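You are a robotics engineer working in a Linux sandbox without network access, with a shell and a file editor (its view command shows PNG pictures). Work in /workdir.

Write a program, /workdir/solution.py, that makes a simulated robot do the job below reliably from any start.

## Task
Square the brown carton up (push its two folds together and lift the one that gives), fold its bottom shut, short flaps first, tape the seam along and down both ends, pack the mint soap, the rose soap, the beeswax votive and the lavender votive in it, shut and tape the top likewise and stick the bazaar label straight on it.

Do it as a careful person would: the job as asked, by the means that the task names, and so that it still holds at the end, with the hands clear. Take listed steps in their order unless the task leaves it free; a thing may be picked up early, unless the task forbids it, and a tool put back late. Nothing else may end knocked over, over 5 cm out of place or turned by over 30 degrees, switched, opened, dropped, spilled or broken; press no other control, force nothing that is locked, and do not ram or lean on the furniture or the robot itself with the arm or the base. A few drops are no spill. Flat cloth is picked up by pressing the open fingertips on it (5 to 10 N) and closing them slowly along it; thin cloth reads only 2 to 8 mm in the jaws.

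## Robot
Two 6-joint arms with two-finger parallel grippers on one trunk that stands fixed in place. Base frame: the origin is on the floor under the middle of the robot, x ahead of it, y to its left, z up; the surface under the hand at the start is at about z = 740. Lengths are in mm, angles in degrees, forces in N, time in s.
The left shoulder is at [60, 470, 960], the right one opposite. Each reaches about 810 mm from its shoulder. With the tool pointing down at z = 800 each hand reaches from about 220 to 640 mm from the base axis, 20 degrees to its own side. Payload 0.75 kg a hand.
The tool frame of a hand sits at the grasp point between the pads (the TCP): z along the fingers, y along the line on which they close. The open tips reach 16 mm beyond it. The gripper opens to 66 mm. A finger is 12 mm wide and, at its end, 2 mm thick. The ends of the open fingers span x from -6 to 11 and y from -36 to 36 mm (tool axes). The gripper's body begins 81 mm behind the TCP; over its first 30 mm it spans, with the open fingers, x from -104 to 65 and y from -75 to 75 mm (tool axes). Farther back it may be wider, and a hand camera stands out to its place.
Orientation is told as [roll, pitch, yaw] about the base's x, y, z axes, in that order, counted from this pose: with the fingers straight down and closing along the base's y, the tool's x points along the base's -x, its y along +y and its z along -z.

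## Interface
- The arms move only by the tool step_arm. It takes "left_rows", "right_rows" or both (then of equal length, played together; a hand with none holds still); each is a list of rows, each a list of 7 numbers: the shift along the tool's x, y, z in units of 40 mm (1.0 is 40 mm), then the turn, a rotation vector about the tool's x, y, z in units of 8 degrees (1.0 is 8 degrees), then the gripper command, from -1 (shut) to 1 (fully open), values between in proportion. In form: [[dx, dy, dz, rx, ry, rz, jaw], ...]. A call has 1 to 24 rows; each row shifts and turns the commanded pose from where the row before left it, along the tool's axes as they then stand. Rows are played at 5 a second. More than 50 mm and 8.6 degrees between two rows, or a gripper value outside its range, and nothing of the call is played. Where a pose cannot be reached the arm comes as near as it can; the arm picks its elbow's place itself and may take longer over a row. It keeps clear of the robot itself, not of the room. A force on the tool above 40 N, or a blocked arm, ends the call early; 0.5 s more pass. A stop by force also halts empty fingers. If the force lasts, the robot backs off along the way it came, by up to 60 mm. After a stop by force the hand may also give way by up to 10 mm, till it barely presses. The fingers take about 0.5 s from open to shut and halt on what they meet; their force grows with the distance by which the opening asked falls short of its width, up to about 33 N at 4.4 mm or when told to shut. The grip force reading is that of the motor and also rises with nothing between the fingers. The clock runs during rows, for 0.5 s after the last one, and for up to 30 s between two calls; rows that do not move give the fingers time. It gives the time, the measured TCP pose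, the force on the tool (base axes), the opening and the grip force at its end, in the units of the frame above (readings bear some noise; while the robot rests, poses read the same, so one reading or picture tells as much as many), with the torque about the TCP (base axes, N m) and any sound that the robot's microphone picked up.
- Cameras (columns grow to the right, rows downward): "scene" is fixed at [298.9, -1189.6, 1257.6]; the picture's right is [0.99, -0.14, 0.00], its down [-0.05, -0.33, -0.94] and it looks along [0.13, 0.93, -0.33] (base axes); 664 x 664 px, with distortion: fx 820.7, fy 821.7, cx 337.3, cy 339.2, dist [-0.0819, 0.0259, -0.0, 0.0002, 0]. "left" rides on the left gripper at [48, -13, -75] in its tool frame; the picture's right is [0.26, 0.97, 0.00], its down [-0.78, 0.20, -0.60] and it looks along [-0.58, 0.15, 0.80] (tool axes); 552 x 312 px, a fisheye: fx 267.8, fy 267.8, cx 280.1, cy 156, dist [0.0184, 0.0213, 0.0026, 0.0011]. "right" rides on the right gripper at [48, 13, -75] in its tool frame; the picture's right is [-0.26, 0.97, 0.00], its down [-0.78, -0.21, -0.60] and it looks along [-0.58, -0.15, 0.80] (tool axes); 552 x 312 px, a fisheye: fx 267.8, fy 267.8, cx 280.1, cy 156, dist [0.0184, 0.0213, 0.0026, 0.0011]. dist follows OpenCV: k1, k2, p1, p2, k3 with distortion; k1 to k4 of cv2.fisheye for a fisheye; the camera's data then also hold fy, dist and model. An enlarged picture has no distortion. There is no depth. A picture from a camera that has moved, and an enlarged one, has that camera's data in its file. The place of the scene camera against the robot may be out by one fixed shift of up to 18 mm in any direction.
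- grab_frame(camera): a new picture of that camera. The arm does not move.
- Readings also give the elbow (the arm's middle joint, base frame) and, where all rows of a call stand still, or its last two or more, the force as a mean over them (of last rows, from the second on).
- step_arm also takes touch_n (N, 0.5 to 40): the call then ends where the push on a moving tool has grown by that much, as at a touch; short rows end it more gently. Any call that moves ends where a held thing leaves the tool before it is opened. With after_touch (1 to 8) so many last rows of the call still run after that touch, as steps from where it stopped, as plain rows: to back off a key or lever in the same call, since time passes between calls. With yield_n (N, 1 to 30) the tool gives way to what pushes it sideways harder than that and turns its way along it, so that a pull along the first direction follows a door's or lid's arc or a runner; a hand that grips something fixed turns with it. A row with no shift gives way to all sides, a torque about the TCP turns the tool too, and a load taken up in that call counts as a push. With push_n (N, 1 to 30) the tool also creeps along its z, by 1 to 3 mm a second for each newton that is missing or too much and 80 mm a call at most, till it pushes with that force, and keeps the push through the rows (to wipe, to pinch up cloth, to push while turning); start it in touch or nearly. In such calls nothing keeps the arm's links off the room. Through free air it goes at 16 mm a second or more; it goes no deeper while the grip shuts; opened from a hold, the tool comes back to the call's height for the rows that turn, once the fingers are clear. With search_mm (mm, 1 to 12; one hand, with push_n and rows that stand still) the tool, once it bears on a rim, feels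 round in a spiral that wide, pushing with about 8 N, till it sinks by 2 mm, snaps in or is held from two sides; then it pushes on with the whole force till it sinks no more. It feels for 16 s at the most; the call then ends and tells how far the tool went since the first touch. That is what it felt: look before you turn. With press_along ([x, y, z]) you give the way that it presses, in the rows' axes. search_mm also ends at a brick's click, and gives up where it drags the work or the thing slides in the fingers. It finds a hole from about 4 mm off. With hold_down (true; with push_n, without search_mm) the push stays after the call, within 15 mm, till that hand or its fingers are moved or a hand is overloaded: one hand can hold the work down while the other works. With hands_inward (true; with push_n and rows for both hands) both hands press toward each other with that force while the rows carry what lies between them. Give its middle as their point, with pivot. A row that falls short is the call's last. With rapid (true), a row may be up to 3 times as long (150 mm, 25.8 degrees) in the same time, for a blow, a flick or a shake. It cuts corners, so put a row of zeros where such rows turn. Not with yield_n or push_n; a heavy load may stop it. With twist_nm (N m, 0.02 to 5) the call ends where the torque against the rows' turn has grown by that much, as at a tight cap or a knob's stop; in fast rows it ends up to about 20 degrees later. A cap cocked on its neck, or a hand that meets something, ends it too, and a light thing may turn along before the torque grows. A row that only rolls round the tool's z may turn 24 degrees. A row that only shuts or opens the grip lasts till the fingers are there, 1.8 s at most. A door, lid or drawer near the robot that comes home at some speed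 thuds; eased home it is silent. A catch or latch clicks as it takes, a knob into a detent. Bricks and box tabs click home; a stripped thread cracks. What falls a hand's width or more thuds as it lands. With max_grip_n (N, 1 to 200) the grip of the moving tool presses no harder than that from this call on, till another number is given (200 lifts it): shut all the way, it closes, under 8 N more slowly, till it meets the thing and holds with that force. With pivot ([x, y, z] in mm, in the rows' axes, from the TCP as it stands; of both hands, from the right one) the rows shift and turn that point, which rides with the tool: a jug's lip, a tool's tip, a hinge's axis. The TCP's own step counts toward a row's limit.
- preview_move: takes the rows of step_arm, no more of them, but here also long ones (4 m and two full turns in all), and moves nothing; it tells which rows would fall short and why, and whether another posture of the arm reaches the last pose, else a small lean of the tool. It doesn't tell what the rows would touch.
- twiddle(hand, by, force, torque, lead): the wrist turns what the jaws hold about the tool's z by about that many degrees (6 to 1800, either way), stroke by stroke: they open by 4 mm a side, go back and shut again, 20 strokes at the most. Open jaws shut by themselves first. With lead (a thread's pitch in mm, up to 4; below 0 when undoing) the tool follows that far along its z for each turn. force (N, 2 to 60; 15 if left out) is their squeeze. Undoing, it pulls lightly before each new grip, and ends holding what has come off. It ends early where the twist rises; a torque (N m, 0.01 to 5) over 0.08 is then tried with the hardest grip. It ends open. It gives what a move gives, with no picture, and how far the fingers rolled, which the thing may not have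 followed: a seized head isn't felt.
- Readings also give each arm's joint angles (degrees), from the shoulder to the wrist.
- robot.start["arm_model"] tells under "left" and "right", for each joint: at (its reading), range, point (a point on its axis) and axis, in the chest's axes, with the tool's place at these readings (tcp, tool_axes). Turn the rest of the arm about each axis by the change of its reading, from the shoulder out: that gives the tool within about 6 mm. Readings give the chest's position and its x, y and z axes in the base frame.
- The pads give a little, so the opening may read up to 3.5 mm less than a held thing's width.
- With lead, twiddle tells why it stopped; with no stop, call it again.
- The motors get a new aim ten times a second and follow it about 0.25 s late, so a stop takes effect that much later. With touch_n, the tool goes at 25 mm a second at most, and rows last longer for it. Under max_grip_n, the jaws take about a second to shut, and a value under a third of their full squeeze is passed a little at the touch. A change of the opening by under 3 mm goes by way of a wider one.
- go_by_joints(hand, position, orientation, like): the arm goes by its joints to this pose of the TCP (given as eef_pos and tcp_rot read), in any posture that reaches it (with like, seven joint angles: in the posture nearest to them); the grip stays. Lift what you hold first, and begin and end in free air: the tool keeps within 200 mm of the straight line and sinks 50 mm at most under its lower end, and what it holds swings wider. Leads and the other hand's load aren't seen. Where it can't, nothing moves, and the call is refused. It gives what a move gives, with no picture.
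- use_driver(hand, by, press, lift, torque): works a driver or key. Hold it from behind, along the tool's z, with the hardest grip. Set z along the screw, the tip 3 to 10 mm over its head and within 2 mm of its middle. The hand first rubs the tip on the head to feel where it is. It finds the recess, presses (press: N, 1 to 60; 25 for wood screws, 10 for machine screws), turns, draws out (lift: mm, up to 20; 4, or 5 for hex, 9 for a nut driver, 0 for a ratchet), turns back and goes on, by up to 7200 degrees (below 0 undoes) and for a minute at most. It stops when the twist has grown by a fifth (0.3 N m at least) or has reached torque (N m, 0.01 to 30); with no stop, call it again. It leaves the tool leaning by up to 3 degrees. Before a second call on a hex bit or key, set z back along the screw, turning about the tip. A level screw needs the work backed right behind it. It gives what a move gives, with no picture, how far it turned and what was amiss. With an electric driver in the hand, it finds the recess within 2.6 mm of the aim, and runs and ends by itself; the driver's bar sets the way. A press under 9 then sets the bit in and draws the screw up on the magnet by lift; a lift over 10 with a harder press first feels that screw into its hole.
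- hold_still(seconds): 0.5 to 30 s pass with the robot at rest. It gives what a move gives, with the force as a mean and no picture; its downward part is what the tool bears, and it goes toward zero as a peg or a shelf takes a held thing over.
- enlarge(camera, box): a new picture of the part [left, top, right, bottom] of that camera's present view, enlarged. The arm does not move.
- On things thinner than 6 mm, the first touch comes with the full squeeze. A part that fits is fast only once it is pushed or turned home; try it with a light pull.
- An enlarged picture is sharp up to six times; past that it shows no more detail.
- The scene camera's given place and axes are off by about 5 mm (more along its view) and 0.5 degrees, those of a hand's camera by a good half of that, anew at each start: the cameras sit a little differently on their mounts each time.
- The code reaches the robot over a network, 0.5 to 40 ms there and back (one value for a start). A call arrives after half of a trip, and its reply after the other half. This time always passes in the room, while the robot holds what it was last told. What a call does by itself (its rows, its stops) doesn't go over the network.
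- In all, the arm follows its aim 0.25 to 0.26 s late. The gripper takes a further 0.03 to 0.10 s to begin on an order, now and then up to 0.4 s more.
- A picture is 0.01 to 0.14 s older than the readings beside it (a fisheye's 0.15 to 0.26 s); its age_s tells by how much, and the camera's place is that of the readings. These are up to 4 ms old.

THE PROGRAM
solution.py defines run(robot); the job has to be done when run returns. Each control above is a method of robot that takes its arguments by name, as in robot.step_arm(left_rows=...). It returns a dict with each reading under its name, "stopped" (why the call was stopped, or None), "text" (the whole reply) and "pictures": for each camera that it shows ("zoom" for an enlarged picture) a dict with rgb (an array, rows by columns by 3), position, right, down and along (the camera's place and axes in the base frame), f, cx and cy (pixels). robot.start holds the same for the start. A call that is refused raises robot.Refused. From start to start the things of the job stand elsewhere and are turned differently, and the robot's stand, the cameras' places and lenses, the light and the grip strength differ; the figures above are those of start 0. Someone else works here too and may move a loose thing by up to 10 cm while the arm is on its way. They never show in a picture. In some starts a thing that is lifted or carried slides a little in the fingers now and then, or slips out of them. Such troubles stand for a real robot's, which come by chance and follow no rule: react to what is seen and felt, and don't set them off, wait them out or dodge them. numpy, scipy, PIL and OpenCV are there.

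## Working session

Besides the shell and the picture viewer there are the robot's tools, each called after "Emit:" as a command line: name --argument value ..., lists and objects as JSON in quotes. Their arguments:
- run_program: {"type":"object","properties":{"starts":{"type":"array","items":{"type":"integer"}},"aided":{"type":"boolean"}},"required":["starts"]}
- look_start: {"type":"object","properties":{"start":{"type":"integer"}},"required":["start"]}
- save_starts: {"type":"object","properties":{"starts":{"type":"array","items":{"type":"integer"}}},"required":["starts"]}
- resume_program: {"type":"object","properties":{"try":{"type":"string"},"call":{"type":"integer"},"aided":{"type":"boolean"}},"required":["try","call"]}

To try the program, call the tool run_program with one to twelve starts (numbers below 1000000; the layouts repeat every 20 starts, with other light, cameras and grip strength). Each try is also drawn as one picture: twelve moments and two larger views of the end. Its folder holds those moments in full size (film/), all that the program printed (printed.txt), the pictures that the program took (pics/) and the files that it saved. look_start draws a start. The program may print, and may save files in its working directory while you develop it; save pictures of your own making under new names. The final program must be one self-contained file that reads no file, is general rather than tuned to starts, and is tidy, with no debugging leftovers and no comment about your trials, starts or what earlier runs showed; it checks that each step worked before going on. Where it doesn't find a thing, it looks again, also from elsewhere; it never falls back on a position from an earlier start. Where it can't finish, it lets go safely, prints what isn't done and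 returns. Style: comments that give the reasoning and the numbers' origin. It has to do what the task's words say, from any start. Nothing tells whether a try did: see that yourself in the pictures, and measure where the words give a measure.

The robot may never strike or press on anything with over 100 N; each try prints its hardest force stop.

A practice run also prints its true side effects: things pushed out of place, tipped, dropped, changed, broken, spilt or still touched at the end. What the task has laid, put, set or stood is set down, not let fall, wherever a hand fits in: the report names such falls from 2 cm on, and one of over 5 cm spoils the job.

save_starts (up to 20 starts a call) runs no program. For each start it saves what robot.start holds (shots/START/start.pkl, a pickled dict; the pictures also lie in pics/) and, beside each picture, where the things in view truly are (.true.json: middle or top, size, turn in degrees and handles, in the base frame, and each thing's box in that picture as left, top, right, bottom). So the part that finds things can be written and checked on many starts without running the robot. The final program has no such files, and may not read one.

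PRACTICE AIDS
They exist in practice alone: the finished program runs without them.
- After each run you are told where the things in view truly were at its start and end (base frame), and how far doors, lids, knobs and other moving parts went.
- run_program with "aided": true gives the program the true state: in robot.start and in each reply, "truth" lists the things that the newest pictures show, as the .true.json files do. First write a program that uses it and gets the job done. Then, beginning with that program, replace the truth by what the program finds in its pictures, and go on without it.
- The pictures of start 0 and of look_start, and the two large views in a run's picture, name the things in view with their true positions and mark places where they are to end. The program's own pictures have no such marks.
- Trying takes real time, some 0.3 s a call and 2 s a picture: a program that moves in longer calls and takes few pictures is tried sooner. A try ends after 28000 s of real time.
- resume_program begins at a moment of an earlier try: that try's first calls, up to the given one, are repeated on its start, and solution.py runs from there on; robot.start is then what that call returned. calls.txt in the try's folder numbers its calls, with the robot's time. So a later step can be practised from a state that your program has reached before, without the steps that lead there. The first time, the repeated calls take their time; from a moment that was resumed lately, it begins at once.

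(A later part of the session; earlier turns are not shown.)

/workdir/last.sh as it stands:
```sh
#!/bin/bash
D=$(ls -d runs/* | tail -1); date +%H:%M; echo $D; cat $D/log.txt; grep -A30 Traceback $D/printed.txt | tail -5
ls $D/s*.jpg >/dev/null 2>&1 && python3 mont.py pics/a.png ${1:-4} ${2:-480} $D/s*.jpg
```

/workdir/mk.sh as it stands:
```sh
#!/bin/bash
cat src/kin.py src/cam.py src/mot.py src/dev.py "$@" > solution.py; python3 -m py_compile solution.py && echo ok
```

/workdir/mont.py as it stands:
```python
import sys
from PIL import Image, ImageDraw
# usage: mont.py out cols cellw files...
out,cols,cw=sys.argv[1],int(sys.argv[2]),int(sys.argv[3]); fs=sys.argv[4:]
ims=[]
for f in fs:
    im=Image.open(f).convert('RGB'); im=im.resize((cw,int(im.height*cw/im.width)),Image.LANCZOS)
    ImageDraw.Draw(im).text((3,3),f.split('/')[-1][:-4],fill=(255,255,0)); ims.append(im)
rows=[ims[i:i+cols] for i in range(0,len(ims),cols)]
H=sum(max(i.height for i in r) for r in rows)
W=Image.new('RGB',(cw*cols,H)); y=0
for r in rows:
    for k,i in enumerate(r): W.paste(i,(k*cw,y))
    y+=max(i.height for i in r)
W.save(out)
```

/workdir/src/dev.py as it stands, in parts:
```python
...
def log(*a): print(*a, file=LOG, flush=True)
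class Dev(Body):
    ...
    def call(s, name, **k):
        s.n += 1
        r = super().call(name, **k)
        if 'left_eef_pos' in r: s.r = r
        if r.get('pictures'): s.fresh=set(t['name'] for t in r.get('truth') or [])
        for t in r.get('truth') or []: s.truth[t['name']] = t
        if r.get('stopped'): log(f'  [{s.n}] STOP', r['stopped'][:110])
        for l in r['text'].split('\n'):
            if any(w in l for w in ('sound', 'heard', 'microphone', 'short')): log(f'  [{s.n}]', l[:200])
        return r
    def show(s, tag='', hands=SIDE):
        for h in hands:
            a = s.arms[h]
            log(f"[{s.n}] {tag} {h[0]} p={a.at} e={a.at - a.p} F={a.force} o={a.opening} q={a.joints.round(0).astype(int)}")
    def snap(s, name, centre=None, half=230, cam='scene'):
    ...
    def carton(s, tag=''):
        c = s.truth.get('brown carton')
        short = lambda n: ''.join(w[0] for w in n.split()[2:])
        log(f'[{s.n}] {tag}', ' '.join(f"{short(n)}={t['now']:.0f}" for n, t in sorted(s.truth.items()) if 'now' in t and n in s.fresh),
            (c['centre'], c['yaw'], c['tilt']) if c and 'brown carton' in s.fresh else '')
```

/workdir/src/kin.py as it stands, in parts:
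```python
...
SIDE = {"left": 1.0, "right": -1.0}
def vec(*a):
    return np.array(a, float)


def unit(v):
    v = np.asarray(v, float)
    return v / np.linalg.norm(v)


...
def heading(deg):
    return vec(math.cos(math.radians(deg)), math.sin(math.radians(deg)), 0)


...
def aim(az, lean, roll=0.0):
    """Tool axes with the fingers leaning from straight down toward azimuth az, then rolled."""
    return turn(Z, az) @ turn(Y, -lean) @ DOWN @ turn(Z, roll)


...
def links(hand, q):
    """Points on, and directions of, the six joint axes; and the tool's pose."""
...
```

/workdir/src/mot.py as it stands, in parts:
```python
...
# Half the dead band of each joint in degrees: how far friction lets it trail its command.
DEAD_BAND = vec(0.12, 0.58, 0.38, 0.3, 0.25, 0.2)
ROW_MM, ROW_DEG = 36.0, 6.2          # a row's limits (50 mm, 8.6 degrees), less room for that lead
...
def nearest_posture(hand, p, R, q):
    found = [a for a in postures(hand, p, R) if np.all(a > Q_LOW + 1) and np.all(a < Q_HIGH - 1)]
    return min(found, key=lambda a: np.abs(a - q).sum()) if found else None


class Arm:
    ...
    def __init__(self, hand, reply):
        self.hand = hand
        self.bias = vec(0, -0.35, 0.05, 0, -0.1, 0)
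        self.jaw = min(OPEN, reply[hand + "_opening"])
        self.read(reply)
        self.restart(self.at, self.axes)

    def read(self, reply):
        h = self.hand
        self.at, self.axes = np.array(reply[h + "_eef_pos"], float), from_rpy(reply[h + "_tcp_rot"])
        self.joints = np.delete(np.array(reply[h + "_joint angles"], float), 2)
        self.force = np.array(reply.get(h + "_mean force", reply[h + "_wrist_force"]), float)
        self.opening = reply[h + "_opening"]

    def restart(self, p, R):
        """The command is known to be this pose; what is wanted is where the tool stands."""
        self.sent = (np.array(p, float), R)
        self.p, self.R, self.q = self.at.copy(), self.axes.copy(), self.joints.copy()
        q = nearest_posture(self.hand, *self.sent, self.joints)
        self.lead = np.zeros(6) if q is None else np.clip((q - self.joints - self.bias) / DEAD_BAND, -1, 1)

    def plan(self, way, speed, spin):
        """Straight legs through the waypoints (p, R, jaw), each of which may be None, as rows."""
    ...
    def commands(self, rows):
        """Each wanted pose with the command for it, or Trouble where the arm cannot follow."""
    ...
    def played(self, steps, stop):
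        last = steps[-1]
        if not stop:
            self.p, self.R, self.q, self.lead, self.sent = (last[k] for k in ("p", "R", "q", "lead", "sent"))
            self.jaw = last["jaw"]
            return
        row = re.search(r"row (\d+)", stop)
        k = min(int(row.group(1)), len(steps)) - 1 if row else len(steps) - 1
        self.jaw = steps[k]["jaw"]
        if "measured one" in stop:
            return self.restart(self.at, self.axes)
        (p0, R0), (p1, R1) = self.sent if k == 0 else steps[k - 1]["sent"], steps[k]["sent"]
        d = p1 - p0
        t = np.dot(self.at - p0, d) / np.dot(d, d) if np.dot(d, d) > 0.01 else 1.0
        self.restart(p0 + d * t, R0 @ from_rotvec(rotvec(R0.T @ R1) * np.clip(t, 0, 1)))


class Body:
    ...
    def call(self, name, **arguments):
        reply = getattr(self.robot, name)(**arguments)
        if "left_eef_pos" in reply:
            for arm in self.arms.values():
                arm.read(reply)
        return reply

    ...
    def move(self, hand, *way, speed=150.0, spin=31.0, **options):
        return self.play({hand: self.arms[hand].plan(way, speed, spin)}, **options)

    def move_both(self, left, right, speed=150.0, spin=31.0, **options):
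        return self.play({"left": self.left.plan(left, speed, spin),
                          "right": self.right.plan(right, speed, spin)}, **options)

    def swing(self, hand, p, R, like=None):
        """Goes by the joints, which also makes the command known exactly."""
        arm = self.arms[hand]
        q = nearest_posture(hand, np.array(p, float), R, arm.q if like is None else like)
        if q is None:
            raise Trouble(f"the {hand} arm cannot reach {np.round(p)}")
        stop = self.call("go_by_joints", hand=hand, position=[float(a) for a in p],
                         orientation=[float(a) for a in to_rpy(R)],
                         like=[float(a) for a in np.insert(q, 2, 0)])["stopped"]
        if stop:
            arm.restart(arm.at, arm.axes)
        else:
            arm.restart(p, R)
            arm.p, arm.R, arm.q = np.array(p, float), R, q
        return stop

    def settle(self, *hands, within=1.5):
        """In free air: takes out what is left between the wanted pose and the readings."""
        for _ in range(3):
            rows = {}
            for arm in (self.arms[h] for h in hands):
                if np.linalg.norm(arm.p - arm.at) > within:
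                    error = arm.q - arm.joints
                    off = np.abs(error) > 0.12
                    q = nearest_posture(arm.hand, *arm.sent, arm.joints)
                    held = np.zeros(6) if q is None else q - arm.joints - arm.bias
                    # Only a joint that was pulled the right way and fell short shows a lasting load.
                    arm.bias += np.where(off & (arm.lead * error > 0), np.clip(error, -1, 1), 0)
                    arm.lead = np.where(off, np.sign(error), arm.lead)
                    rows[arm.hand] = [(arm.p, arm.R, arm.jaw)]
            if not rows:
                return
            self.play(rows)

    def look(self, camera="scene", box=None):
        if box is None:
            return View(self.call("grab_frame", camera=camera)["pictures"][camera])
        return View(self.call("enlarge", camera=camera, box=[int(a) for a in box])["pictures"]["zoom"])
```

View /workdir/pics/a.png

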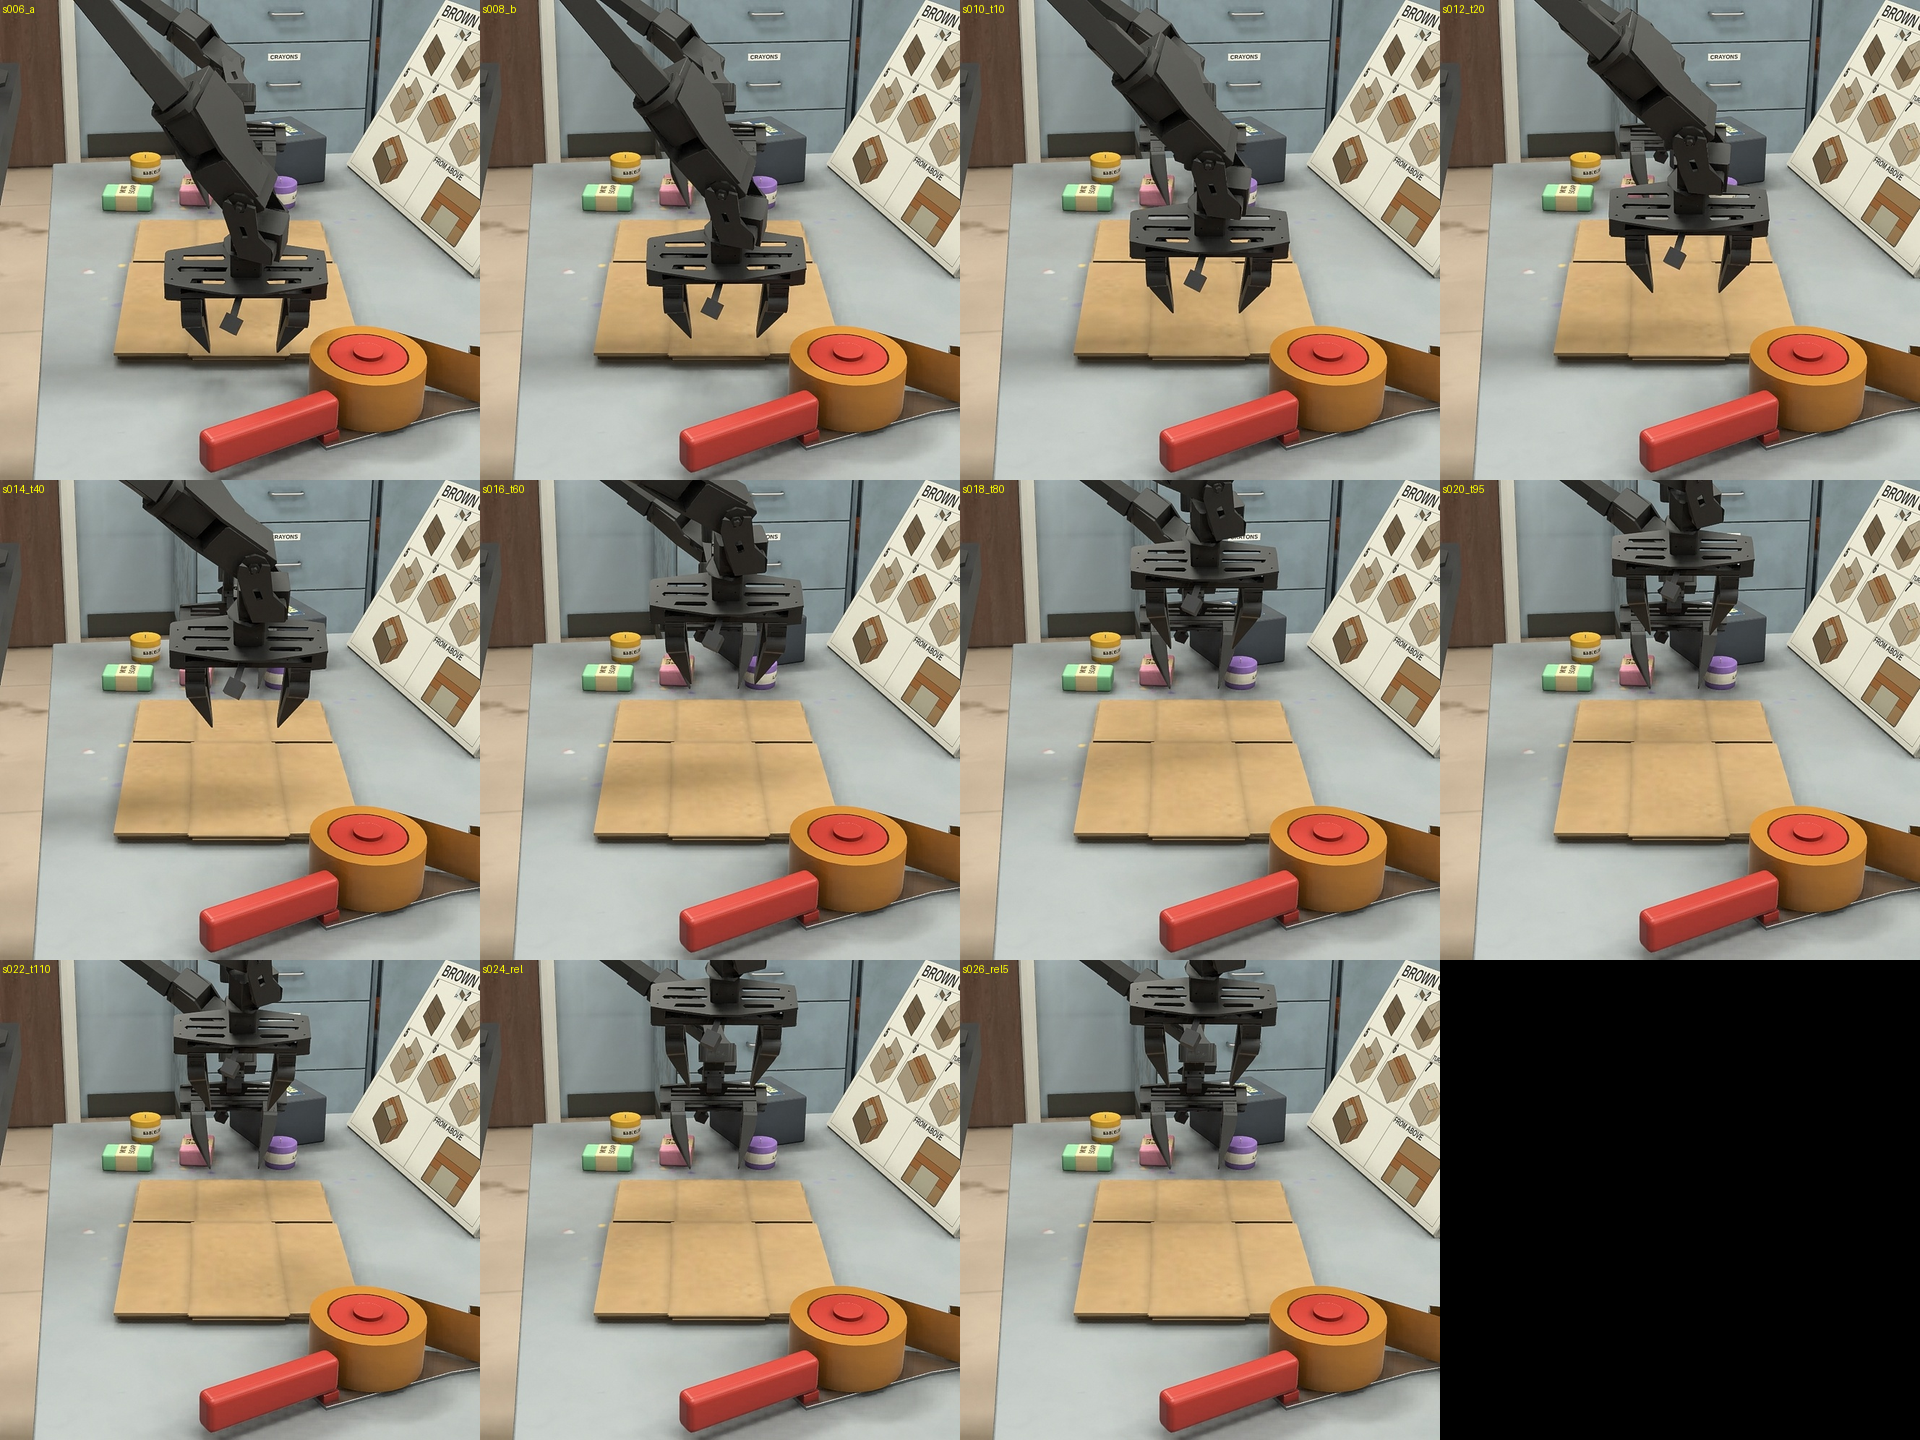

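```bash
cd /workdir; python3 - <<'EOF'
s=open('src/mot.py').read()
s=s.replace("""                    q = nearest_posture(arm.hand, *arm.sent, arm.joints)
                    held = np.zeros(6) if q is None else q - arm.joints - arm.bias
""","")
s=s.replace("""    def look(self""","""    def feel(self, hand, way, reach, newtons=7.0):
        \"\"\"Goes along way till the tool is held up; tells whether it was, within reach.

        Friction alone can trip the force stop, so a stop counts only when the next one comes at
        the same place.\"\"\"
        arm, way = self.arms[hand], unit(way)
        end, R, last = arm.p + way * reach, arm.R, None
        for _ in range(8):
            if not self.move(hand, (end, R), speed=25.0, touch_n=newtons):
                return False
            if last is not None and np.dot(arm.at - last, way) < 0.8:
                break
            last = arm.at.copy()
        arm.R = R
        return True

    def look(self""")
open('src/mot.py','w').write(s)
s=open('src/dev.py').read()
s=s.replace("r['stopped'][:110])","r['stopped'][:75], s.left.at if 'left_rows' in k else '', s.right.at if 'right_rows' in k else '')")
open('src/dev.py','w').write(s)
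EOF
cat > exp.py <<'EOF'
def run(robot):
    b=Dev(robot)
    az=-97.4; u=heading(az); w=vec(-u[1],u[0],0); F=vec(487,5,740)
    C=lambda a,bb,z: F+u*a+w*bb+Z*z
    mid=C(170,0,70)
    RL=aim(az,33); RR=aim(az+180,20)
    tip=lambda P,R: P-R[:,2]*16
    b.swing('left',tip(C(-18,-8,120),RL),RL); b.swing('right',tip(C(390,0,120),RR),RR)
    b.move_both([(tip(C(-16,-8,20),RL),None,40)],[(tip(C(390,0,20),RR),)]); b.show()
    b.feel('left',-Z,35); zl=b.left.at[2]-tip(F,RL)[2]
    b.feel('right',-Z,35); zr=b.right.at[2]-tip(F,RR)[2]
    log(zl,zr)
    b.move_both([(tip(C(-6,-8,zl+1),RL),)],[(tip(C(378,0,zr+1),RR),)],speed=30); b.show()
    b.snap('a',mid,280); b.carton()
    b.feel('right',u*-1,20,5); b.show()
    b.snap('b',mid,280); b.carton()
    p0=b.right.at.copy()
    arc=lambda t: p0+u*150*(math.cos(math.radians(t))-1)+Z*(150*math.sin(math.radians(t))-min(t,30)*0.6)
    t0=0
    for t in [10,20,40,60,80,95,110]:
        b.move('right',*[(arc(k)-u*2,) for k in np.linspace(t0,t,5)[1:]],speed=60); t0=t; b.show(t,['right'])
        if t in (10,40,80,110): b.snap(f't{t}',mid,280)
        else: b.look('right')
        b.carton()
    b.move('right',(b.right.p+u*60+Z*50,),speed=50); b.snap('rel',mid,280); b.carton()
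    b.call('hold_still',seconds=5); b.snap('rel5',mid,280); b.carton()
EOF
./mk.sh exp.py
```

```text
ok
```

Emit:
run_program --starts '[0]' --aided true

```text
start 0: the program ran to its end; ended at 34 s after 29 calls; force stops 0; side effects: none; picture: runs/007_start0/film.png
truly, at the start (base frame, mm): mint soap middle [352.0, 87.0, 753.0], turned 80.0 degrees; brown carton inside top [429.0, -99.0, 818.0], turned -97.0 degrees; rose soap middle [454.0, 107.0, 753.0], turned 168.0 degrees; beeswax votive middle [385.0, 200.0, 758.0], turned 64.0 degrees; lavender votive middle [567.0, 69.0, 758.0], turned 111.0 degrees; bazaar label middle [561.0, 187.0, 815.0], turned -75.0 degrees; brown carton back bottom flap middle [366.0, -242.0, 751.0], turned to 0.0 degrees (shut 90.0, open 0.0); brown carton front bottom flap middle [385.0, -93.0, 742.0], turned to 0.0 degrees (shut 90.0, open 0.0); brown carton left bottom flap middle [393.0, -59.0, 748.0], turned to 0.0 degrees (shut 90.0, open 0.0); brown carton right bottom flap middle [365.0, -277.0, 744.0], turned to -0.0 degrees (shut 90.0, open 0.0); brown carton back wall middle [454.0, -253.0, 751.0], turned to 178.0 degrees (shut 90.0, open 0.0); brown carton left wall middle [477.0, -70.0, 748.0], turned to 2.0 degrees (shut 90.0, open 0.0); brown carton right wall middle [449.0, -288.0, 744.0], turned to 2.0 degrees (shut 90.0, open 0.0); label feeder middle [586.0, 194.0, 777.0], turned -75.0 degrees; brown carton back top flap middle [542.0, -265.0, 751.0], turned to 0.0 degrees (shut 90.0, open 0.0); brown carton left top flap middle [562.0, -81.0, 748.0], turned to 0.0 degrees (shut 90.0, open 0.0)
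truly, at the end (base frame, mm): mint soap middle [352.0, 87.0, 753.0], turned 80.0 degrees; brown carton inside top [432.0, -87.0, 818.0], turned -98.0 degrees; rose soap middle [454.0, 107.0, 753.0], turned 168.0 degrees; beeswax votive middle [385.0, 200.0, 758.0], turned 64.0 degrees; lavender votive middle [567.0, 69.0, 758.0], turned 111.0 degrees; bazaar label middle [561.0, 187.0, 815.0], turned -75.0 degrees; brown carton left wall middle [481.0, -58.0, 748.0], turned to 2.0 degrees (shut 90.0, open 0.0); brown carton left bottom flap middle [397.0, -46.0, 748.0], turned to 0.0 degrees (shut 90.0, open 0.0); brown carton left top flap middle [565.0, -71.0, 748.0], turned to 0.0 degrees (shut 90.0, open 0.0); brown carton front bottom flap middle [388.0, -80.0, 742.0], turned to 0.0 degrees (shut 90.0, open 0.0); brown carton front top flap middle [564.0, -106.0, 742.0], turned to 0.0 degrees (shut 90.0, open 0.0); brown carton back wall middle [454.0, -241.0, 751.0], turned to 178.0 degrees (shut 90.0, open 0.0); label feeder middle [586.0, 194.0, 777.0], turned -75.0 degrees; brown carton right wall middle [449.0, -276.0, 744.0], turned to 2.0 degrees (shut 90.0, open 0.0); brown carton back top flap middle [542.0, -254.0, 751.0], turned to 0.0 degrees (shut 90.0, open 0.0); brown carton back bottom flap middle [366.0, -228.0, 751.0], turned to 0.0 degrees (shut 90.0, open 0.0)
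truly, parts that move: brown carton back bottom flap turns from 90 (shut) to 0 (open) degrees: 0 at the start, 0 to 0 on the way, 0 at the end; brown carton front bottom flap turns from 90 (shut) to 0 (open) degrees: 0 at the start, 0 to 0 on the way, 0 at the end; brown carton left bottom flap turns from 90 (shut) to 0 (open) degrees: 0 at the start, 0 to 0 on the way, 0 at the end; brown carton right bottom flap turns from 90 (shut) to 0 (open) degrees: -0 at the start, -0 to -0 on the way, -0 at the end; brown carton back wall turns from 90 (shut) to 0 (open) degrees: 178 at the start, 178 to 178 on the way, 178 at the end; brown carton left wall turns from 90 (shut) to 0 (open) degrees: 2 at the start, 2 to 2 on the way, 2 at the end; brown carton right wall turns from 90 (shut) to 0 (open) degrees: 2 at the start, 2 to 2 on the way, 2 at the end; brown carton back top flap turns from 90 (shut) to 0 (open) degrees: 0 at the start, 0 to 0 on the way, 0 at the end
```

```bash
cd /workdir; ./last.sh 4 420
```

```text
17:44
runs/007_start0
[3]  l p=[478.9  35.  763.7] e=[-3.3  4.5 -9.7] F=[-8.8  6.9  3.7] o=40.0 q=[ 37  56  63  37  51 -82]
[3]  r p=[ 431.9 -387.9  771.1] e=[-4.2 -0.7 -3.9] F=[ 1.  -0.4  2.6] o=66.1 q=[   2   27  117   33   38 -106]
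  [4] STOP stopped in row 5 (left hand): the force on the tool changed by as much as w [480.4  33.9 753.6] 
  [5] STOP stopped in row 4 (left hand): the force on the tool changed by as much as w [480.4  33.9 753.7] 
  [6] STOP stopped in row 5 (right hand): the force on the tool changed by as much as   [ 432.8 -388.8  757.5]
  [7] STOP stopped in row 2 (right hand): the force on the tool changed by as much as   [ 433.1 -389.1  757.5]
0.2812709128733104 2.464918067425515
[8]  l p=[480.1  23.4 756.8] e=[-0.9  2.8  2.1] F=[-11.4   8.7   3.4] o=39.9 q=[ 38  59  59  37  51 -80]
[8]  r p=[ 442.  -377.6  762.6] e=[ 4.4 -2.3  4.1] F=[-3.5 -0.4  1.4] o=66.2 q=[   4   29  115   34   36 -106]
[9]  btf=0 bw=178 fbf=0 lbf=0 ltf=0 lw=2 rbf=-0 rtf=-0 rw=2 
[10]  l p=[480.2  23.4 756.7] e=[-0.8  2.8  2. ] F=[-9.2  6.9  2.4] o=39.9 q=[ 38  59  59  37  51 -80]
[10]  r p=[ 445.3 -358.6  765.1] e=[ 5.1 -3.2  6.6] F=[-5.2 -0.3  2.7] o=66.2 q=[   7   29  114   34   36 -103]
[11]  btf=0 bw=178 fbf=0 lbf=0 ltf=0 lw=2 rbf=-0 rtf=-0 rw=2 
[12] 10 r p=[ 450.  -356.7  789.7] e=[ 4.1 -2.3  4.6] F=[ 0.3 -0.3 -7.7] o=66.2 q=[  7  26 112  30  40 -99]
[13]  btf=0 bw=178 fbf=0 lbf=0 ltf=0 lw=2 rbf=-0 rtf=-0 rw=2 
[14] 20 r p=[ 450.8 -350.5  809.5] e=[ 4.1 -2.9  5.1] F=[ 0.3  0.3 -6.4] o=66.2 q=[  8  24 112  28  43 -96]
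[15]  btf=0 bw=178 fbf=0 lbf=0 ltf=0 lw=2 rbf=-0 rtf=-0 rw=2 
[16] 40 r p=[ 453.4 -324.9  847.7] e=[ 3.3 -3.1  4.2] F=[ 0.5  0.5 -6.9] o=66.2 q=[ 12  20 109  25  48 -88]
[17]  btf=0 bw=178 fbf=0 ftf=0 lbf=0 ltf=0 lw=2 rbf=-0 rtf=-0 rw=2 
[18] 60 r p=[ 458.8 -285.3  880.1] e=[ 3.6 -3.1  3.1] F=[ 1.3  0.5 -6.1] o=66.2 q=[ 17  19 103  22  52 -78]
[19]  btf=0 bw=178 fbf=0 ftf=0 lbf=0 ltf=0 lw=2 rbf=-0 rtf=-0 rw=2 
[20] 80 r p=[ 464.5 -236.6  899.2] e=[ 3.  -2.9  4.4] F=[-7.9 -3.3  0. ] o=66.2 q=[ 23  20  96  20  55 -70]
[21]  bbf=0 btf=0 bw=178 fbf=0 ftf=0 lbf=0 ltf=0 lw=2 rtf=-0 rw=2 
[22] 95 r p=[ 470.5 -197.9  900.7] e=[ 3.9 -3.   4.2] F=[-7.9 -5.1  0.2] o=66.2 q=[ 27  24  90  19  56 -64]
[23]  bbf=0 btf=0 bw=178 fbf=0 ftf=0 lbf=0 ltf=0 lw=2 rtf=-0 rw=2 
[24] 110 r p=[ 475.1 -160.7  892.4] e=[ 3.6 -3.7  4.3] F=[-8.  -5.3 -0.2] o=66.2 q=[ 31  28  84  18  56 -60]
[25]  bbf=0 btf=0 bw=178 fbf=0 ftf=0 lbf=0 ltf=0 lw=2 rw=2 
[27]  bbf=0 btf=0 bw=178 fbf=0 ftf=0 lbf=0 ltf=0 lw=2 rw=2 
[29]  bbf=0 btf=0 bw=178 fbf=0 ftf=0 lbf=0 ltf=0 lw=2 rw=2 
```

View /workdir/pics/a.png

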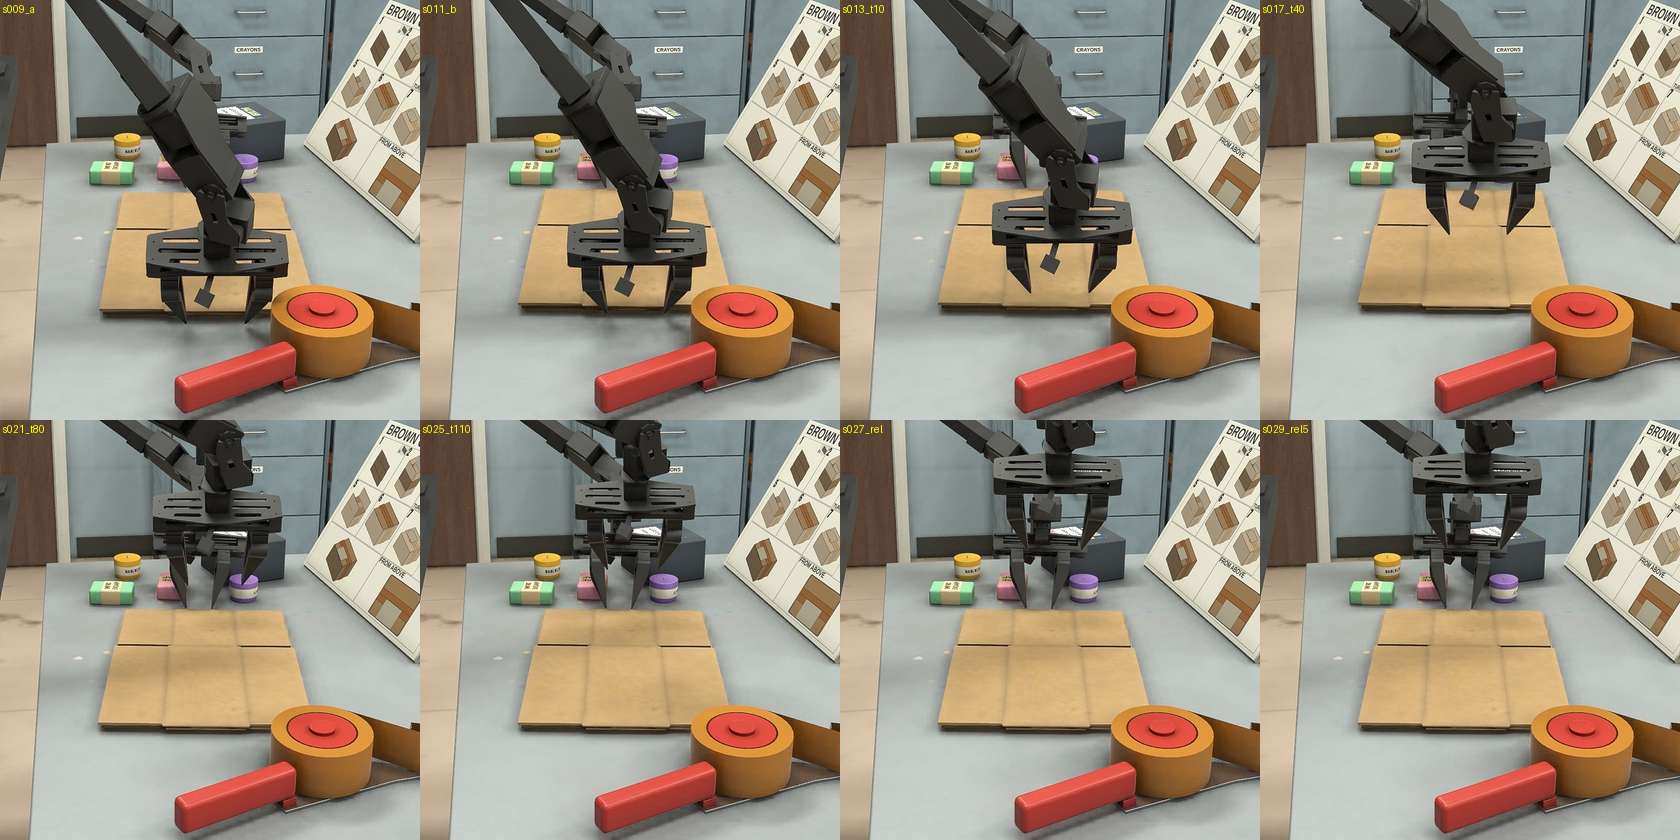

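```bash
cd /workdir; cat > exp.py <<'EOF'
def run(robot):
    b=Dev(robot); rng=np.random.default_rng(1); D=[]
    def rec(tag):
        for h,a in b.arms.items():
            D.append(dict(tag=tag,h=h,sent=nearest_posture(h,*a.sent,a.joints),want=a.q.copy(),q=nearest_posture(h,a.at,a.axes,a.joints),qr=a.joints,lead=a.lead.copy(),F=a.force,e=a.at-a.p))
    def pick(h,near=False):
        a=b.arms[h]; s=SIDE[h]
        while True:
            if near:
                p=a.p+rng.uniform(-25,25,3); R=a.R
            else:
                p=vec(rng.uniform(300,560),s*rng.uniform(150,400),rng.uniform(900,1080)); R=aim(-s*rng.uniform(0,90),rng.uniform(0,50),rng.uniform(-60,60))
            if p[2]<890 or s*p[1]<140: continue
            try: st=a.commands(a.plan([(p,R)],170,31))
            except Trouble: continue
            if min(x['q'][2] for x in st)>25 and min(x['q'][4] for x in st)>15 and max(abs(x['q'][5]) for x in st)<165: return (p,R)
    rec('start')
    for k in range(36):
        near=k%3>0
        b.move_both([pick('left',near)],[pick('right',near)],speed=40 if near else 170); rec('near' if near else 'far')
    for k in range(3):
        for h in SIDE: b.swing(h,*pick(h))
        rec('swing')
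        for i in range(3):
            b.move_both([pick('left',1)],[pick('right',1)],speed=40); rec('after')
    pickle.dump(D,open('id.pkl','wb'))
EOF
./mk.sh exp.py
```

```text
ok
```

Emit:
run_program --starts '[2,3]'

```text
start 2: the program ran to its end; ended at 83 s after 51 calls; force stops 0; side effects: none; picture: runs/008_start2/film.png
truly, at the start (base frame, mm): mint soap middle [350.0, 62.0, 753.0], turned 69.0 degrees; brown carton inside top [445.0, -126.0, 818.0], turned -109.0 degrees; rose soap middle [384.0, 198.0, 753.0], turned 153.0 degrees; beeswax votive middle [492.0, 93.0, 758.0], turned -67.0 degrees; lavender votive middle [605.0, 75.0, 758.0], turned 20.0 degrees; bazaar label middle [592.0, 201.0, 815.0], turned -86.0 degrees; brown carton front bottom flap middle [403.0, -112.0, 742.0], turned to 0.0 degrees (shut 90.0, open 0.0); brown carton left bottom flap middle [418.0, -80.0, 748.0], turned to 0.0 degrees (shut 90.0, open 0.0); brown carton back bottom flap middle [355.0, -254.0, 751.0], turned to 0.0 degrees (shut 90.0, open 0.0); brown carton left wall middle [498.0, -107.0, 748.0], turned to 2.0 degrees (shut 90.0, open 0.0); brown carton right bottom flap middle [347.0, -288.0, 744.0], turned to -0.0 degrees (shut 90.0, open 0.0); brown carton back wall middle [439.0, -282.0, 751.0], turned to 178.0 degrees (shut 90.0, open 0.0); brown carton right wall middle [428.0, -316.0, 744.0], turned to 2.0 degrees (shut 90.0, open 0.0); brown carton left top flap middle [579.0, -134.0, 748.0], turned to 0.0 degrees (shut 90.0, open 0.0); brown carton front top flap middle [571.0, -169.0, 742.0], turned to 0.0 degrees (shut 90.0, open 0.0); brown carton back top flap middle [523.0, -311.0, 751.0], turned to 0.0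 degrees (shut 90.0, open 0.0)
truly, at the end (base frame, mm): mint soap middle [350.0, 62.0, 753.0], turned 69.0 degrees; brown carton inside top [445.0, -126.0, 818.0], turned -109.0 degrees; rose soap middle [384.0, 198.0, 753.0], turned 153.0 degrees; beeswax votive middle [492.0, 93.0, 758.0], turned -67.0 degrees; lavender votive middle [605.0, 75.0, 758.0], turned 20.0 degrees; bazaar label middle [592.0, 201.0, 815.0], turned -86.0 degrees; label feeder middle [618.0, 203.0, 777.0], turned -86.0 degrees; brown carton right top flap middle [508.0, -343.0, 744.0], turned to -0.0 degrees (shut 90.0, open 0.0); brown carton back top flap middle [523.0, -311.0, 751.0], turned to 0.0 degrees (shut 90.0, open 0.0); brown carton right wall middle [428.0, -316.0, 744.0], turned to 2.0 degrees (shut 90.0, open 0.0); brown carton back wall middle [439.0, -282.0, 751.0], turned to 178.0 degrees (shut 90.0, open 0.0); red tape gun middle [605.0, -490.0, 769.0], turned 4.0 degrees; brown carton right bottom flap middle [347.0, -288.0, 744.0], turned to -0.0 degrees (shut 90.0, open 0.0); brown carton back bottom flap middle [355.0, -254.0, 751.0], turned to 0.0 degrees (shut 90.0, open 0.0); brown carton front top flap middle [571.0, -169.0, 742.0], turned to 0.0 degrees (shut 90.0, open 0.0); brown carton left top flap middle [579.0, -134.0, 748.0], turned to 0.0 degrees (shut 90.0, open 0.0)
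truly, parts that move: brown carton front bottom flap turns from 90 (shut) to 0 (open) degrees: 0 at the start, 0 to 0 on the way, 0 at the end; brown carton left bottom flap turns from 90 (shut) to 0 (open) degrees: 0 at the start, 0 to 0 on the way, 0 at the end; brown carton back bottom flap turns from 90 (shut) to 0 (open) degrees: 0 at the start, 0 to 0 on the way, 0 at the end; brown carton left wall turns from 90 (shut) to 0 (open) degrees: 2 at the start, 2 to 2 on the way, 2 at the end; brown carton right bottom flap turns from 90 (shut) to 0 (open) degrees: -0 at the start, -0 to -0 on the way, -0 at the end; brown carton back wall turns from 90 (shut) to 0 (open) degrees: 178 at the start, 178 to 178 on the way, 178 at the end; brown carton right wall turns from 90 (shut) to 0 (open) degrees: 2 at the start, 2 to 2 on the way, 2 at the end; brown carton left top flap turns from 90 (shut) to 0 (open) degrees: 0 at the start, 0 to 0 on the way, 0 at the end

start 3: the program ran to its end; ended at 84 s after 51 calls; force stops 0; side effects: none; picture: runs/008_start3/film.png
truly, at the start (base frame, mm): brown carton middle [448.0, -230.0, 742.0], turned -56.0 degrees; mint soap middle [624.0, -140.0, 753.0], turned -44.0 degrees; brown carton inside top [411.0, -255.0, 818.0], turned -56.0 degrees; rose soap middle [412.0, 90.0, 753.0], turned 178.0 degrees; beeswax votive middle [340.0, 112.0, 758.0], turned -119.0 degrees; lavender votive middle [480.0, -2.0, 758.0], turned 153.0 degrees; bazaar label middle [629.0, 44.0, 815.0], turned -83.0 degrees; brown carton back bottom flap middle [459.0, -404.0, 751.0], turned to 0.0 degrees (shut 90.0, open 0.0); brown carton back wall middle [532.0, -354.0, 751.0], turned to 178.0 degrees (shut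 90.0, open 0.0); brown carton right bottom flap middle [482.0, -431.0, 744.0], turned to -0.0 degrees (shut 90.0, open 0.0); brown carton right wall middle [552.0, -383.0, 744.0], turned to 2.0 degrees (shut 90.0, open 0.0); brown carton front bottom flap middle [374.0, -280.0, 742.0], turned to 0.0 degrees (shut 90.0, open 0.0); brown carton back top flap middle [605.0, -304.0, 751.0], turned to 0.0 degrees (shut 90.0, open 0.0); brown carton left bottom flap middle [358.0, -249.0, 748.0], turned to 0.0 degrees (shut 90.0, open 0.0); brown carton right top flap middle [622.0, -335.0, 744.0], turned to -0.0 degrees (shut 90.0, open 0.0); brown carton left wall middle [428.0, -201.0, 748.0], turned to 2.0 degrees (shut 90.0, open 0.0)
truly, at the end (base frame, mm): brown carton middle [448.0, -230.0, 742.0], turned -56.0 degrees; mint soap middle [624.0, -140.0, 753.0], turned -44.0 degrees; brown carton inside top [411.0, -255.0, 818.0], turned -56.0 degrees; rose soap middle [412.0, 90.0, 753.0], turned 178.0 degrees; beeswax votive middle [340.0, 112.0, 758.0], turned -119.0 degrees; lavender votive middle [480.0, -2.0, 758.0], turned 153.0 degrees; bazaar label middle [629.0, 44.0, 815.0], turned -83.0 degrees; brown carton back bottom flap middle [459.0, -404.0, 751.0], turned to 0.0 degrees (shut 90.0, open 0.0); brown carton back wall middle [532.0, -354.0, 751.0], turned to 178.0 degrees (shut 90.0, open 0.0); brown carton right bottom flap middle [482.0, -431.0, 744.0], turned to -0.0 degrees (shut 90.0, open 0.0); brown carton right wall middle [552.0, -383.0, 744.0], turned to 2.0 degrees (shut 90.0, open 0.0); brown carton back top flap middle [605.0, -304.0, 751.0], turned to 0.0 degrees (shut 90.0, open 0.0); brown carton right top flap middle [622.0,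 -335.0, 744.0], turned to -0.0 degrees (shut 90.0, open 0.0); brown carton front bottom flap middle [374.0, -280.0, 742.0], turned to 0.0 degrees (shut 90.0, open 0.0); brown carton left bottom flap middle [358.0, -249.0, 748.0], turned to 0.0 degrees (shut 90.0, open 0.0); brown carton left wall middle [428.0, -201.0, 748.0], turned to 2.0 degrees (shut 90.0, open 0.0)
truly, parts that move: brown carton back bottom flap turns from 90 (shut) to 0 (open) degrees: 0 at the start, 0 to 0 on the way, 0 at the end; brown carton back wall turns from 90 (shut) to 0 (open) degrees: 178 at the start, 178 to 178 on the way, 178 at the end; brown carton right bottom flap turns from 90 (shut) to 0 (open) degrees: -0 at the start, -0 to -0 on the way, -0 at the end; brown carton right wall turns from 90 (shut) to 0 (open) degrees: 2 at the start, 2 to 2 on the way, 2 at the end; brown carton front bottom flap turns from 90 (shut) to 0 (open) degrees: 0 at the start, 0 to 0 on the way, 0 at the end; brown carton back top flap turns from 90 (shut) to 0 (open) degrees: 0 at the start, 0 to 0 on the way, 0 at the end; brown carton left bottom flap turns from 90 (shut) to 0 (open) degrees: 0 at the start, 0 to 0 on the way, 0 at the end; brown carton right top flap turns from 90 (shut) to 0 (open) degrees: -0 at the start, -0 to -0 on the way, -0 at the end
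```

```bash
cd /workdir; cat > an.py <<'EOF'
exec(open('src/kin.py').read())
import pickle,sys,glob
np.set_printoptions(suppress=True,linewidth=200,precision=2)
def grav(h,q):
    pts,dirs,p,R=links(h,q); c=p-R[:,2]*120
    return np.array([np.dot(np.cross(a,(c-o)/1000),-Z) for o,a in zip(pts,dirs)])
for f in sorted(glob.glob('runs/*/id.pkl'))[-2:]:
  D=pickle.load(open(f,'rb')); print(f)
  for h in SIDE:
    d=[x for x in D if x['h']==h and x['tag'] in('near','far')]
    E=np.array([x['sent']-x['q'] for x in d]); L=np.array([x['lead'] for x in d]); G=np.array([grav(h,x['q']) for x in d]); N=np.array([x['tag']=='near' for x in d])
    for j in range(6):
        A=np.c_[np.ones(len(d)),L[:,j]*N,L[:,j]*~N,G[:,j]]; k=np.linalg.lstsq(A,E[:,j],rcond=None)[0]
        print(h,j,'c,lead near,lead far,grav',k,'res',(E[:,j]-A@k).std().round(2),'Grange',G[:,j].min().round(2),G[:,j].max().round(2))
    if f.endswith('2/id.pkl'):
      for x in D:
        if x['h']==h and x['tag'] in('swing','after'): print('  ',x['tag'],x['e'],x['sent']-x['q'])
EOF
python3 an.py
```

```text
runs/008_start2/id.pkl
left 0 c,lead near,lead far,grav [0.2  0.16 0.04 0.  ] res 0.25 Grange 0.0 0.0
left 1 c,lead near,lead far,grav [ 0.16  0.64  0.52 -0.63] res 0.23 Grange 0.24 0.5
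left 2 c,lead near,lead far,grav [ 0.7   0.36  0.43 -3.43] res 0.32 Grange 0.27 0.34
left 3 c,lead near,lead far,grav [-0.64  0.1   0.26  8.41] res 0.28 Grange -0.03 0.02
left 4 c,lead near,lead far,grav [-0.14  0.16  0.3   6.46] res 0.25 Grange -0.0 0.04
left 5 c,lead near,lead far,grav [ 0.5   0.13  0.08 -0.  ] res 0.35 Grange -0.0 0.0
   swing [-3.49  0.67 -5.79] [ 0.13 -0.36 -0.63 -0.27 -0.14 -0.05]
   after [-2.42  0.77 -5.96] [-0.19 -0.02 -1.11 -0.05  0.41  0.09]
   after [-0.64  1.07 -5.93] [ 0.08 -0.38 -0.54  0.07 -0.26 -0.09]
   after [-3.    0.06 -8.4 ] [-0.16 -1.6  -0.21  0.11 -0.26 -0.26]
   swing [-1.32  1.49 -6.1 ] [ 0.1  -0.41 -0.53 -0.18 -0.09  0.15]
   after [ 0.28  0.65 -6.82] [ 0.19 -0.48 -0.49 -0.2  -0.    0.31]
   after [ 0.37  0.4  -6.78] [ 0.18 -0.53 -0.41 -0.2  -0.04  0.26]
   after [-1.16  1.74 -7.26] [-0.08 -0.16 -1.06  0.04  0.14 -0.23]
   swing [ -3.     0.39 -14.25] [-0.15 -1.67 -0.26  0.08  0.1  -0.24]
   after [-2.52  0.83 -7.24] [ 0.09 -0.42 -0.74  0.02  0.18  0.19]
   after [-1.1   2.3  -9.83] [ 0.35 -1.95 -0.66 -0.36  0.16  0.38]
   after [-0.75  1.28 -8.4 ] [-0.18 -0.56 -0.68  0.22  0.26 -0.42]
right 0 c,lead near,lead far,grav [ 0.13  0.2  -0.    0.  ] res 0.2 Grange 0.0 0.0
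right 1 c,lead near,lead far,grav [ 0.73  0.71  0.68 -2.45] res 0.26 Grange 0.3 0.54
right 2 c,lead near,lead far,grav [-0.02  0.48  0.47 -0.28] res 0.35 Grange 0.24 0.34
right 3 c,lead near,lead far,grav [-0.49  0.    0.52  5.44] res 0.44 Grange -0.04 0.02
right 4 c,lead near,lead far,grav [-0.22  0.15  0.34  4.85] res 0.32 Grange -0.03 0.05
right 5 c,lead near,lead far,grav [ 0.37  0.2   0.38 -0.  ] res 0.4 Grange -0.0 0.0
   swing [ 2.25 -0.62 -6.93] [ 0.22 -1.32  0.25  0.08 -0.12  0.6 ]
   after [-1.15 -2.   -4.06] [ 0.22 -1.17  0.04 -0.06  0.05  0.39]
   after [-2.6  -1.34 -6.41] [-0.   -0.08 -1.06  0.04  0.18  0.14]
   after [-0.69 -2.03 -3.94] [ 0.2  -0.14  0.23  0.03 -0.6  -0.01]
   swing [-2.86 -0.51 -6.78] [ 0.01 -0.25 -0.88 -0.32  0.11  0.5 ]
   after [-1.73 -0.5  -6.63] [-0.11 -0.22 -0.94  0.18  0.11  0.06]
   after [-1.48 -1.43 -4.82] [ 0.12 -0.99 -0.35 -0.15 -0.05  0.24]
   after [-0.4  -0.39 -4.04] [ 0.06 -1.18 -0.04 -0.14 -0.04  0.19]
   swing [-4.61 -0.8  -8.09] [ 0.02 -0.32 -0.74 -0.07 -0.59 -0.02]
   after [-0.21  0.83 -8.06] [-0.24 -1.71  0.07  0.32 -0.15 -0.33]
   after [-1.68 -2.12 -7.73] [ 0.21 -0.19 -1.04  0.04 -0.18  0.17]
   after [-0.84 -1.98 -7.02] [ 0.24 -1.52  0.04  0.   -0.36  0.02]
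runs/008_start3/id.pkl
left 0 c,lead near,lead far,grav [0.34 0.23 0.06 0.  ] res 0.2 Grange 0.0 0.0
left 1 c,lead near,lead far,grav [ 0.3   0.58  0.46 -0.99] res 0.25 Grange 0.24 0.5
left 2 c,lead near,lead far,grav [ 0.73  0.37  0.35 -4.03] res 0.27 Grange 0.27 0.34
left 3 c,lead near,lead far,grav [-0.91  0.1   0.31  7.09] res 0.29 Grange -0.03 0.02
left 4 c,lead near,lead far,grav [-0.02  0.22  0.36  2.52] res 0.24 Grange -0.0 0.04
left 5 c,lead near,lead far,grav [ 0.79  0.2  -0.06 -0.  ] res 0.37 Grange -0.0 0.0
right 0 c,lead near,lead far,grav [-0.08  0.12  0.    0.  ] res 0.18 Grange 0.0 0.0
right 1 c,lead near,lead far,grav [ 1.05  0.67  0.69 -3.21] res 0.2 Grange 0.3 0.54
right 2 c,lead near,lead far,grav [ 0.89  0.53  0.36 -2.71] res 0.3 Grange 0.24 0.34
right 3 c,lead near,lead far,grav [0.55 0.04 0.54 6.46] res 0.43 Grange -0.04 0.02
right 4 c,lead near,lead far,grav [-0.04  0.19  0.22 -4.2 ] res 0.25 Grange -0.03 0.05
right 5 c,lead near,lead far,grav [-0.2   0.1   0.24  0.  ] res 0.4 Grange -0.0 0.0
```

```bash
cd /workdir; python3 - <<'EOF'
s=open('src/mot.py').read()
s=s.replace("self.bias = vec(0, -0.35, 0.05, 0, -0.1, 0)","self.bias = SAG.copy()")
s=s.replace("DEAD_BAND = vec(0.12, 0.58, 0.38, 0.3, 0.25, 0.2)","DEAD_BAND = vec(0.14, 0.62, 0.4, 0.2, 0.22, 0.2)\nSAG = vec(0, -0.8, -0.42, 0, 0, 0)      # and what the arm's own weight adds to that")
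s=s.replace("""        self.restart(self.at, self.axes)

    def read""","""        self.restart(*self.neutral())

    def neutral(self):
        \"\"\"The command that would hold the tool where it stands.\"\"\"
        q = nearest_posture(self.hand, self.at, self.axes, self.joints)
        return links(self.hand, (self.joints if q is None else q) + self.bias)[2:]

    def read""")
s=s.replace("return self.restart(self.at, self.axes)","return self.restart(*self.neutral())")
s=s.replace("t = np.dot(self.at - p0, d)","t = np.dot(self.neutral()[0] - p0, d)")
s=s.replace("arm.restart(arm.at, arm.axes)","arm.restart(*arm.neutral())")
open('src/mot.py','w').write(s)
EOF
cat > exp.py <<'EOF'
def run(robot):
    b=Dev(robot)
    az=-97.4; u=heading(az); w=vec(-u[1],u[0],0); F=vec(487,5,740)
    C=lambda a,bb,z: F+u*a+w*bb+Z*z
    mid=C(170,0,70)
    RL=aim(az,33); RR=aim(az+180,15)
    tip=lambda P,R: P-R[:,2]*16
    b.swing('left',tip(C(-18,-8,120),RL),RL); b.swing('right',tip(C(390,0,120),RR),RR)
    b.move_both([(tip(C(-14,-8,20),RL),None,40)],[(tip(C(390,0,20),RR),)]); b.show(); b.settle('left','right'); b.show()
    b.feel('left',-Z,35); zl=b.left.at[2]-tip(F,RL)[2]
    b.feel('right',-Z,35); zr=b.right.at[2]-tip(F,RR)[2]
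    log(zl,zr)
    b.move_both([(tip(C(0,-8,zl-1),RL),)],[(tip(C(378,0,zr-1),RR),)],speed=30); b.show()
    b.move('right',(tip(C(345,0,zr-1),RR),),touch_n=10,speed=15); b.show()
    b.snap('b',mid,280); b.carton()
    p0=b.right.at.copy()
    arc=lambda t: p0+u*150*(math.cos(math.radians(t))-1)+Z*(150*math.sin(math.radians(t))-max(0,min(t-15,30))*0.6)
    t0=0
    for t in [10,20,40,60,80,95,110]:
        b.move('right',*[(arc(k)-u*5,) for k in np.linspace(t0,t,5)[1:]],speed=60); t0=t; b.show(t,['right'])
        if t!=20 and t!=95: b.snap(f't{t}',mid,280)
        else: b.look('right')
        b.carton()
    b.move('right',(b.right.p+u*60+Z*50,),speed=50); b.snap('rel',mid,280); b.carton()
    b.call('hold_still',seconds=5); b.snap('rel5',mid,280); b.carton()
EOF
./mk.sh exp.py
```

```text
ok
```

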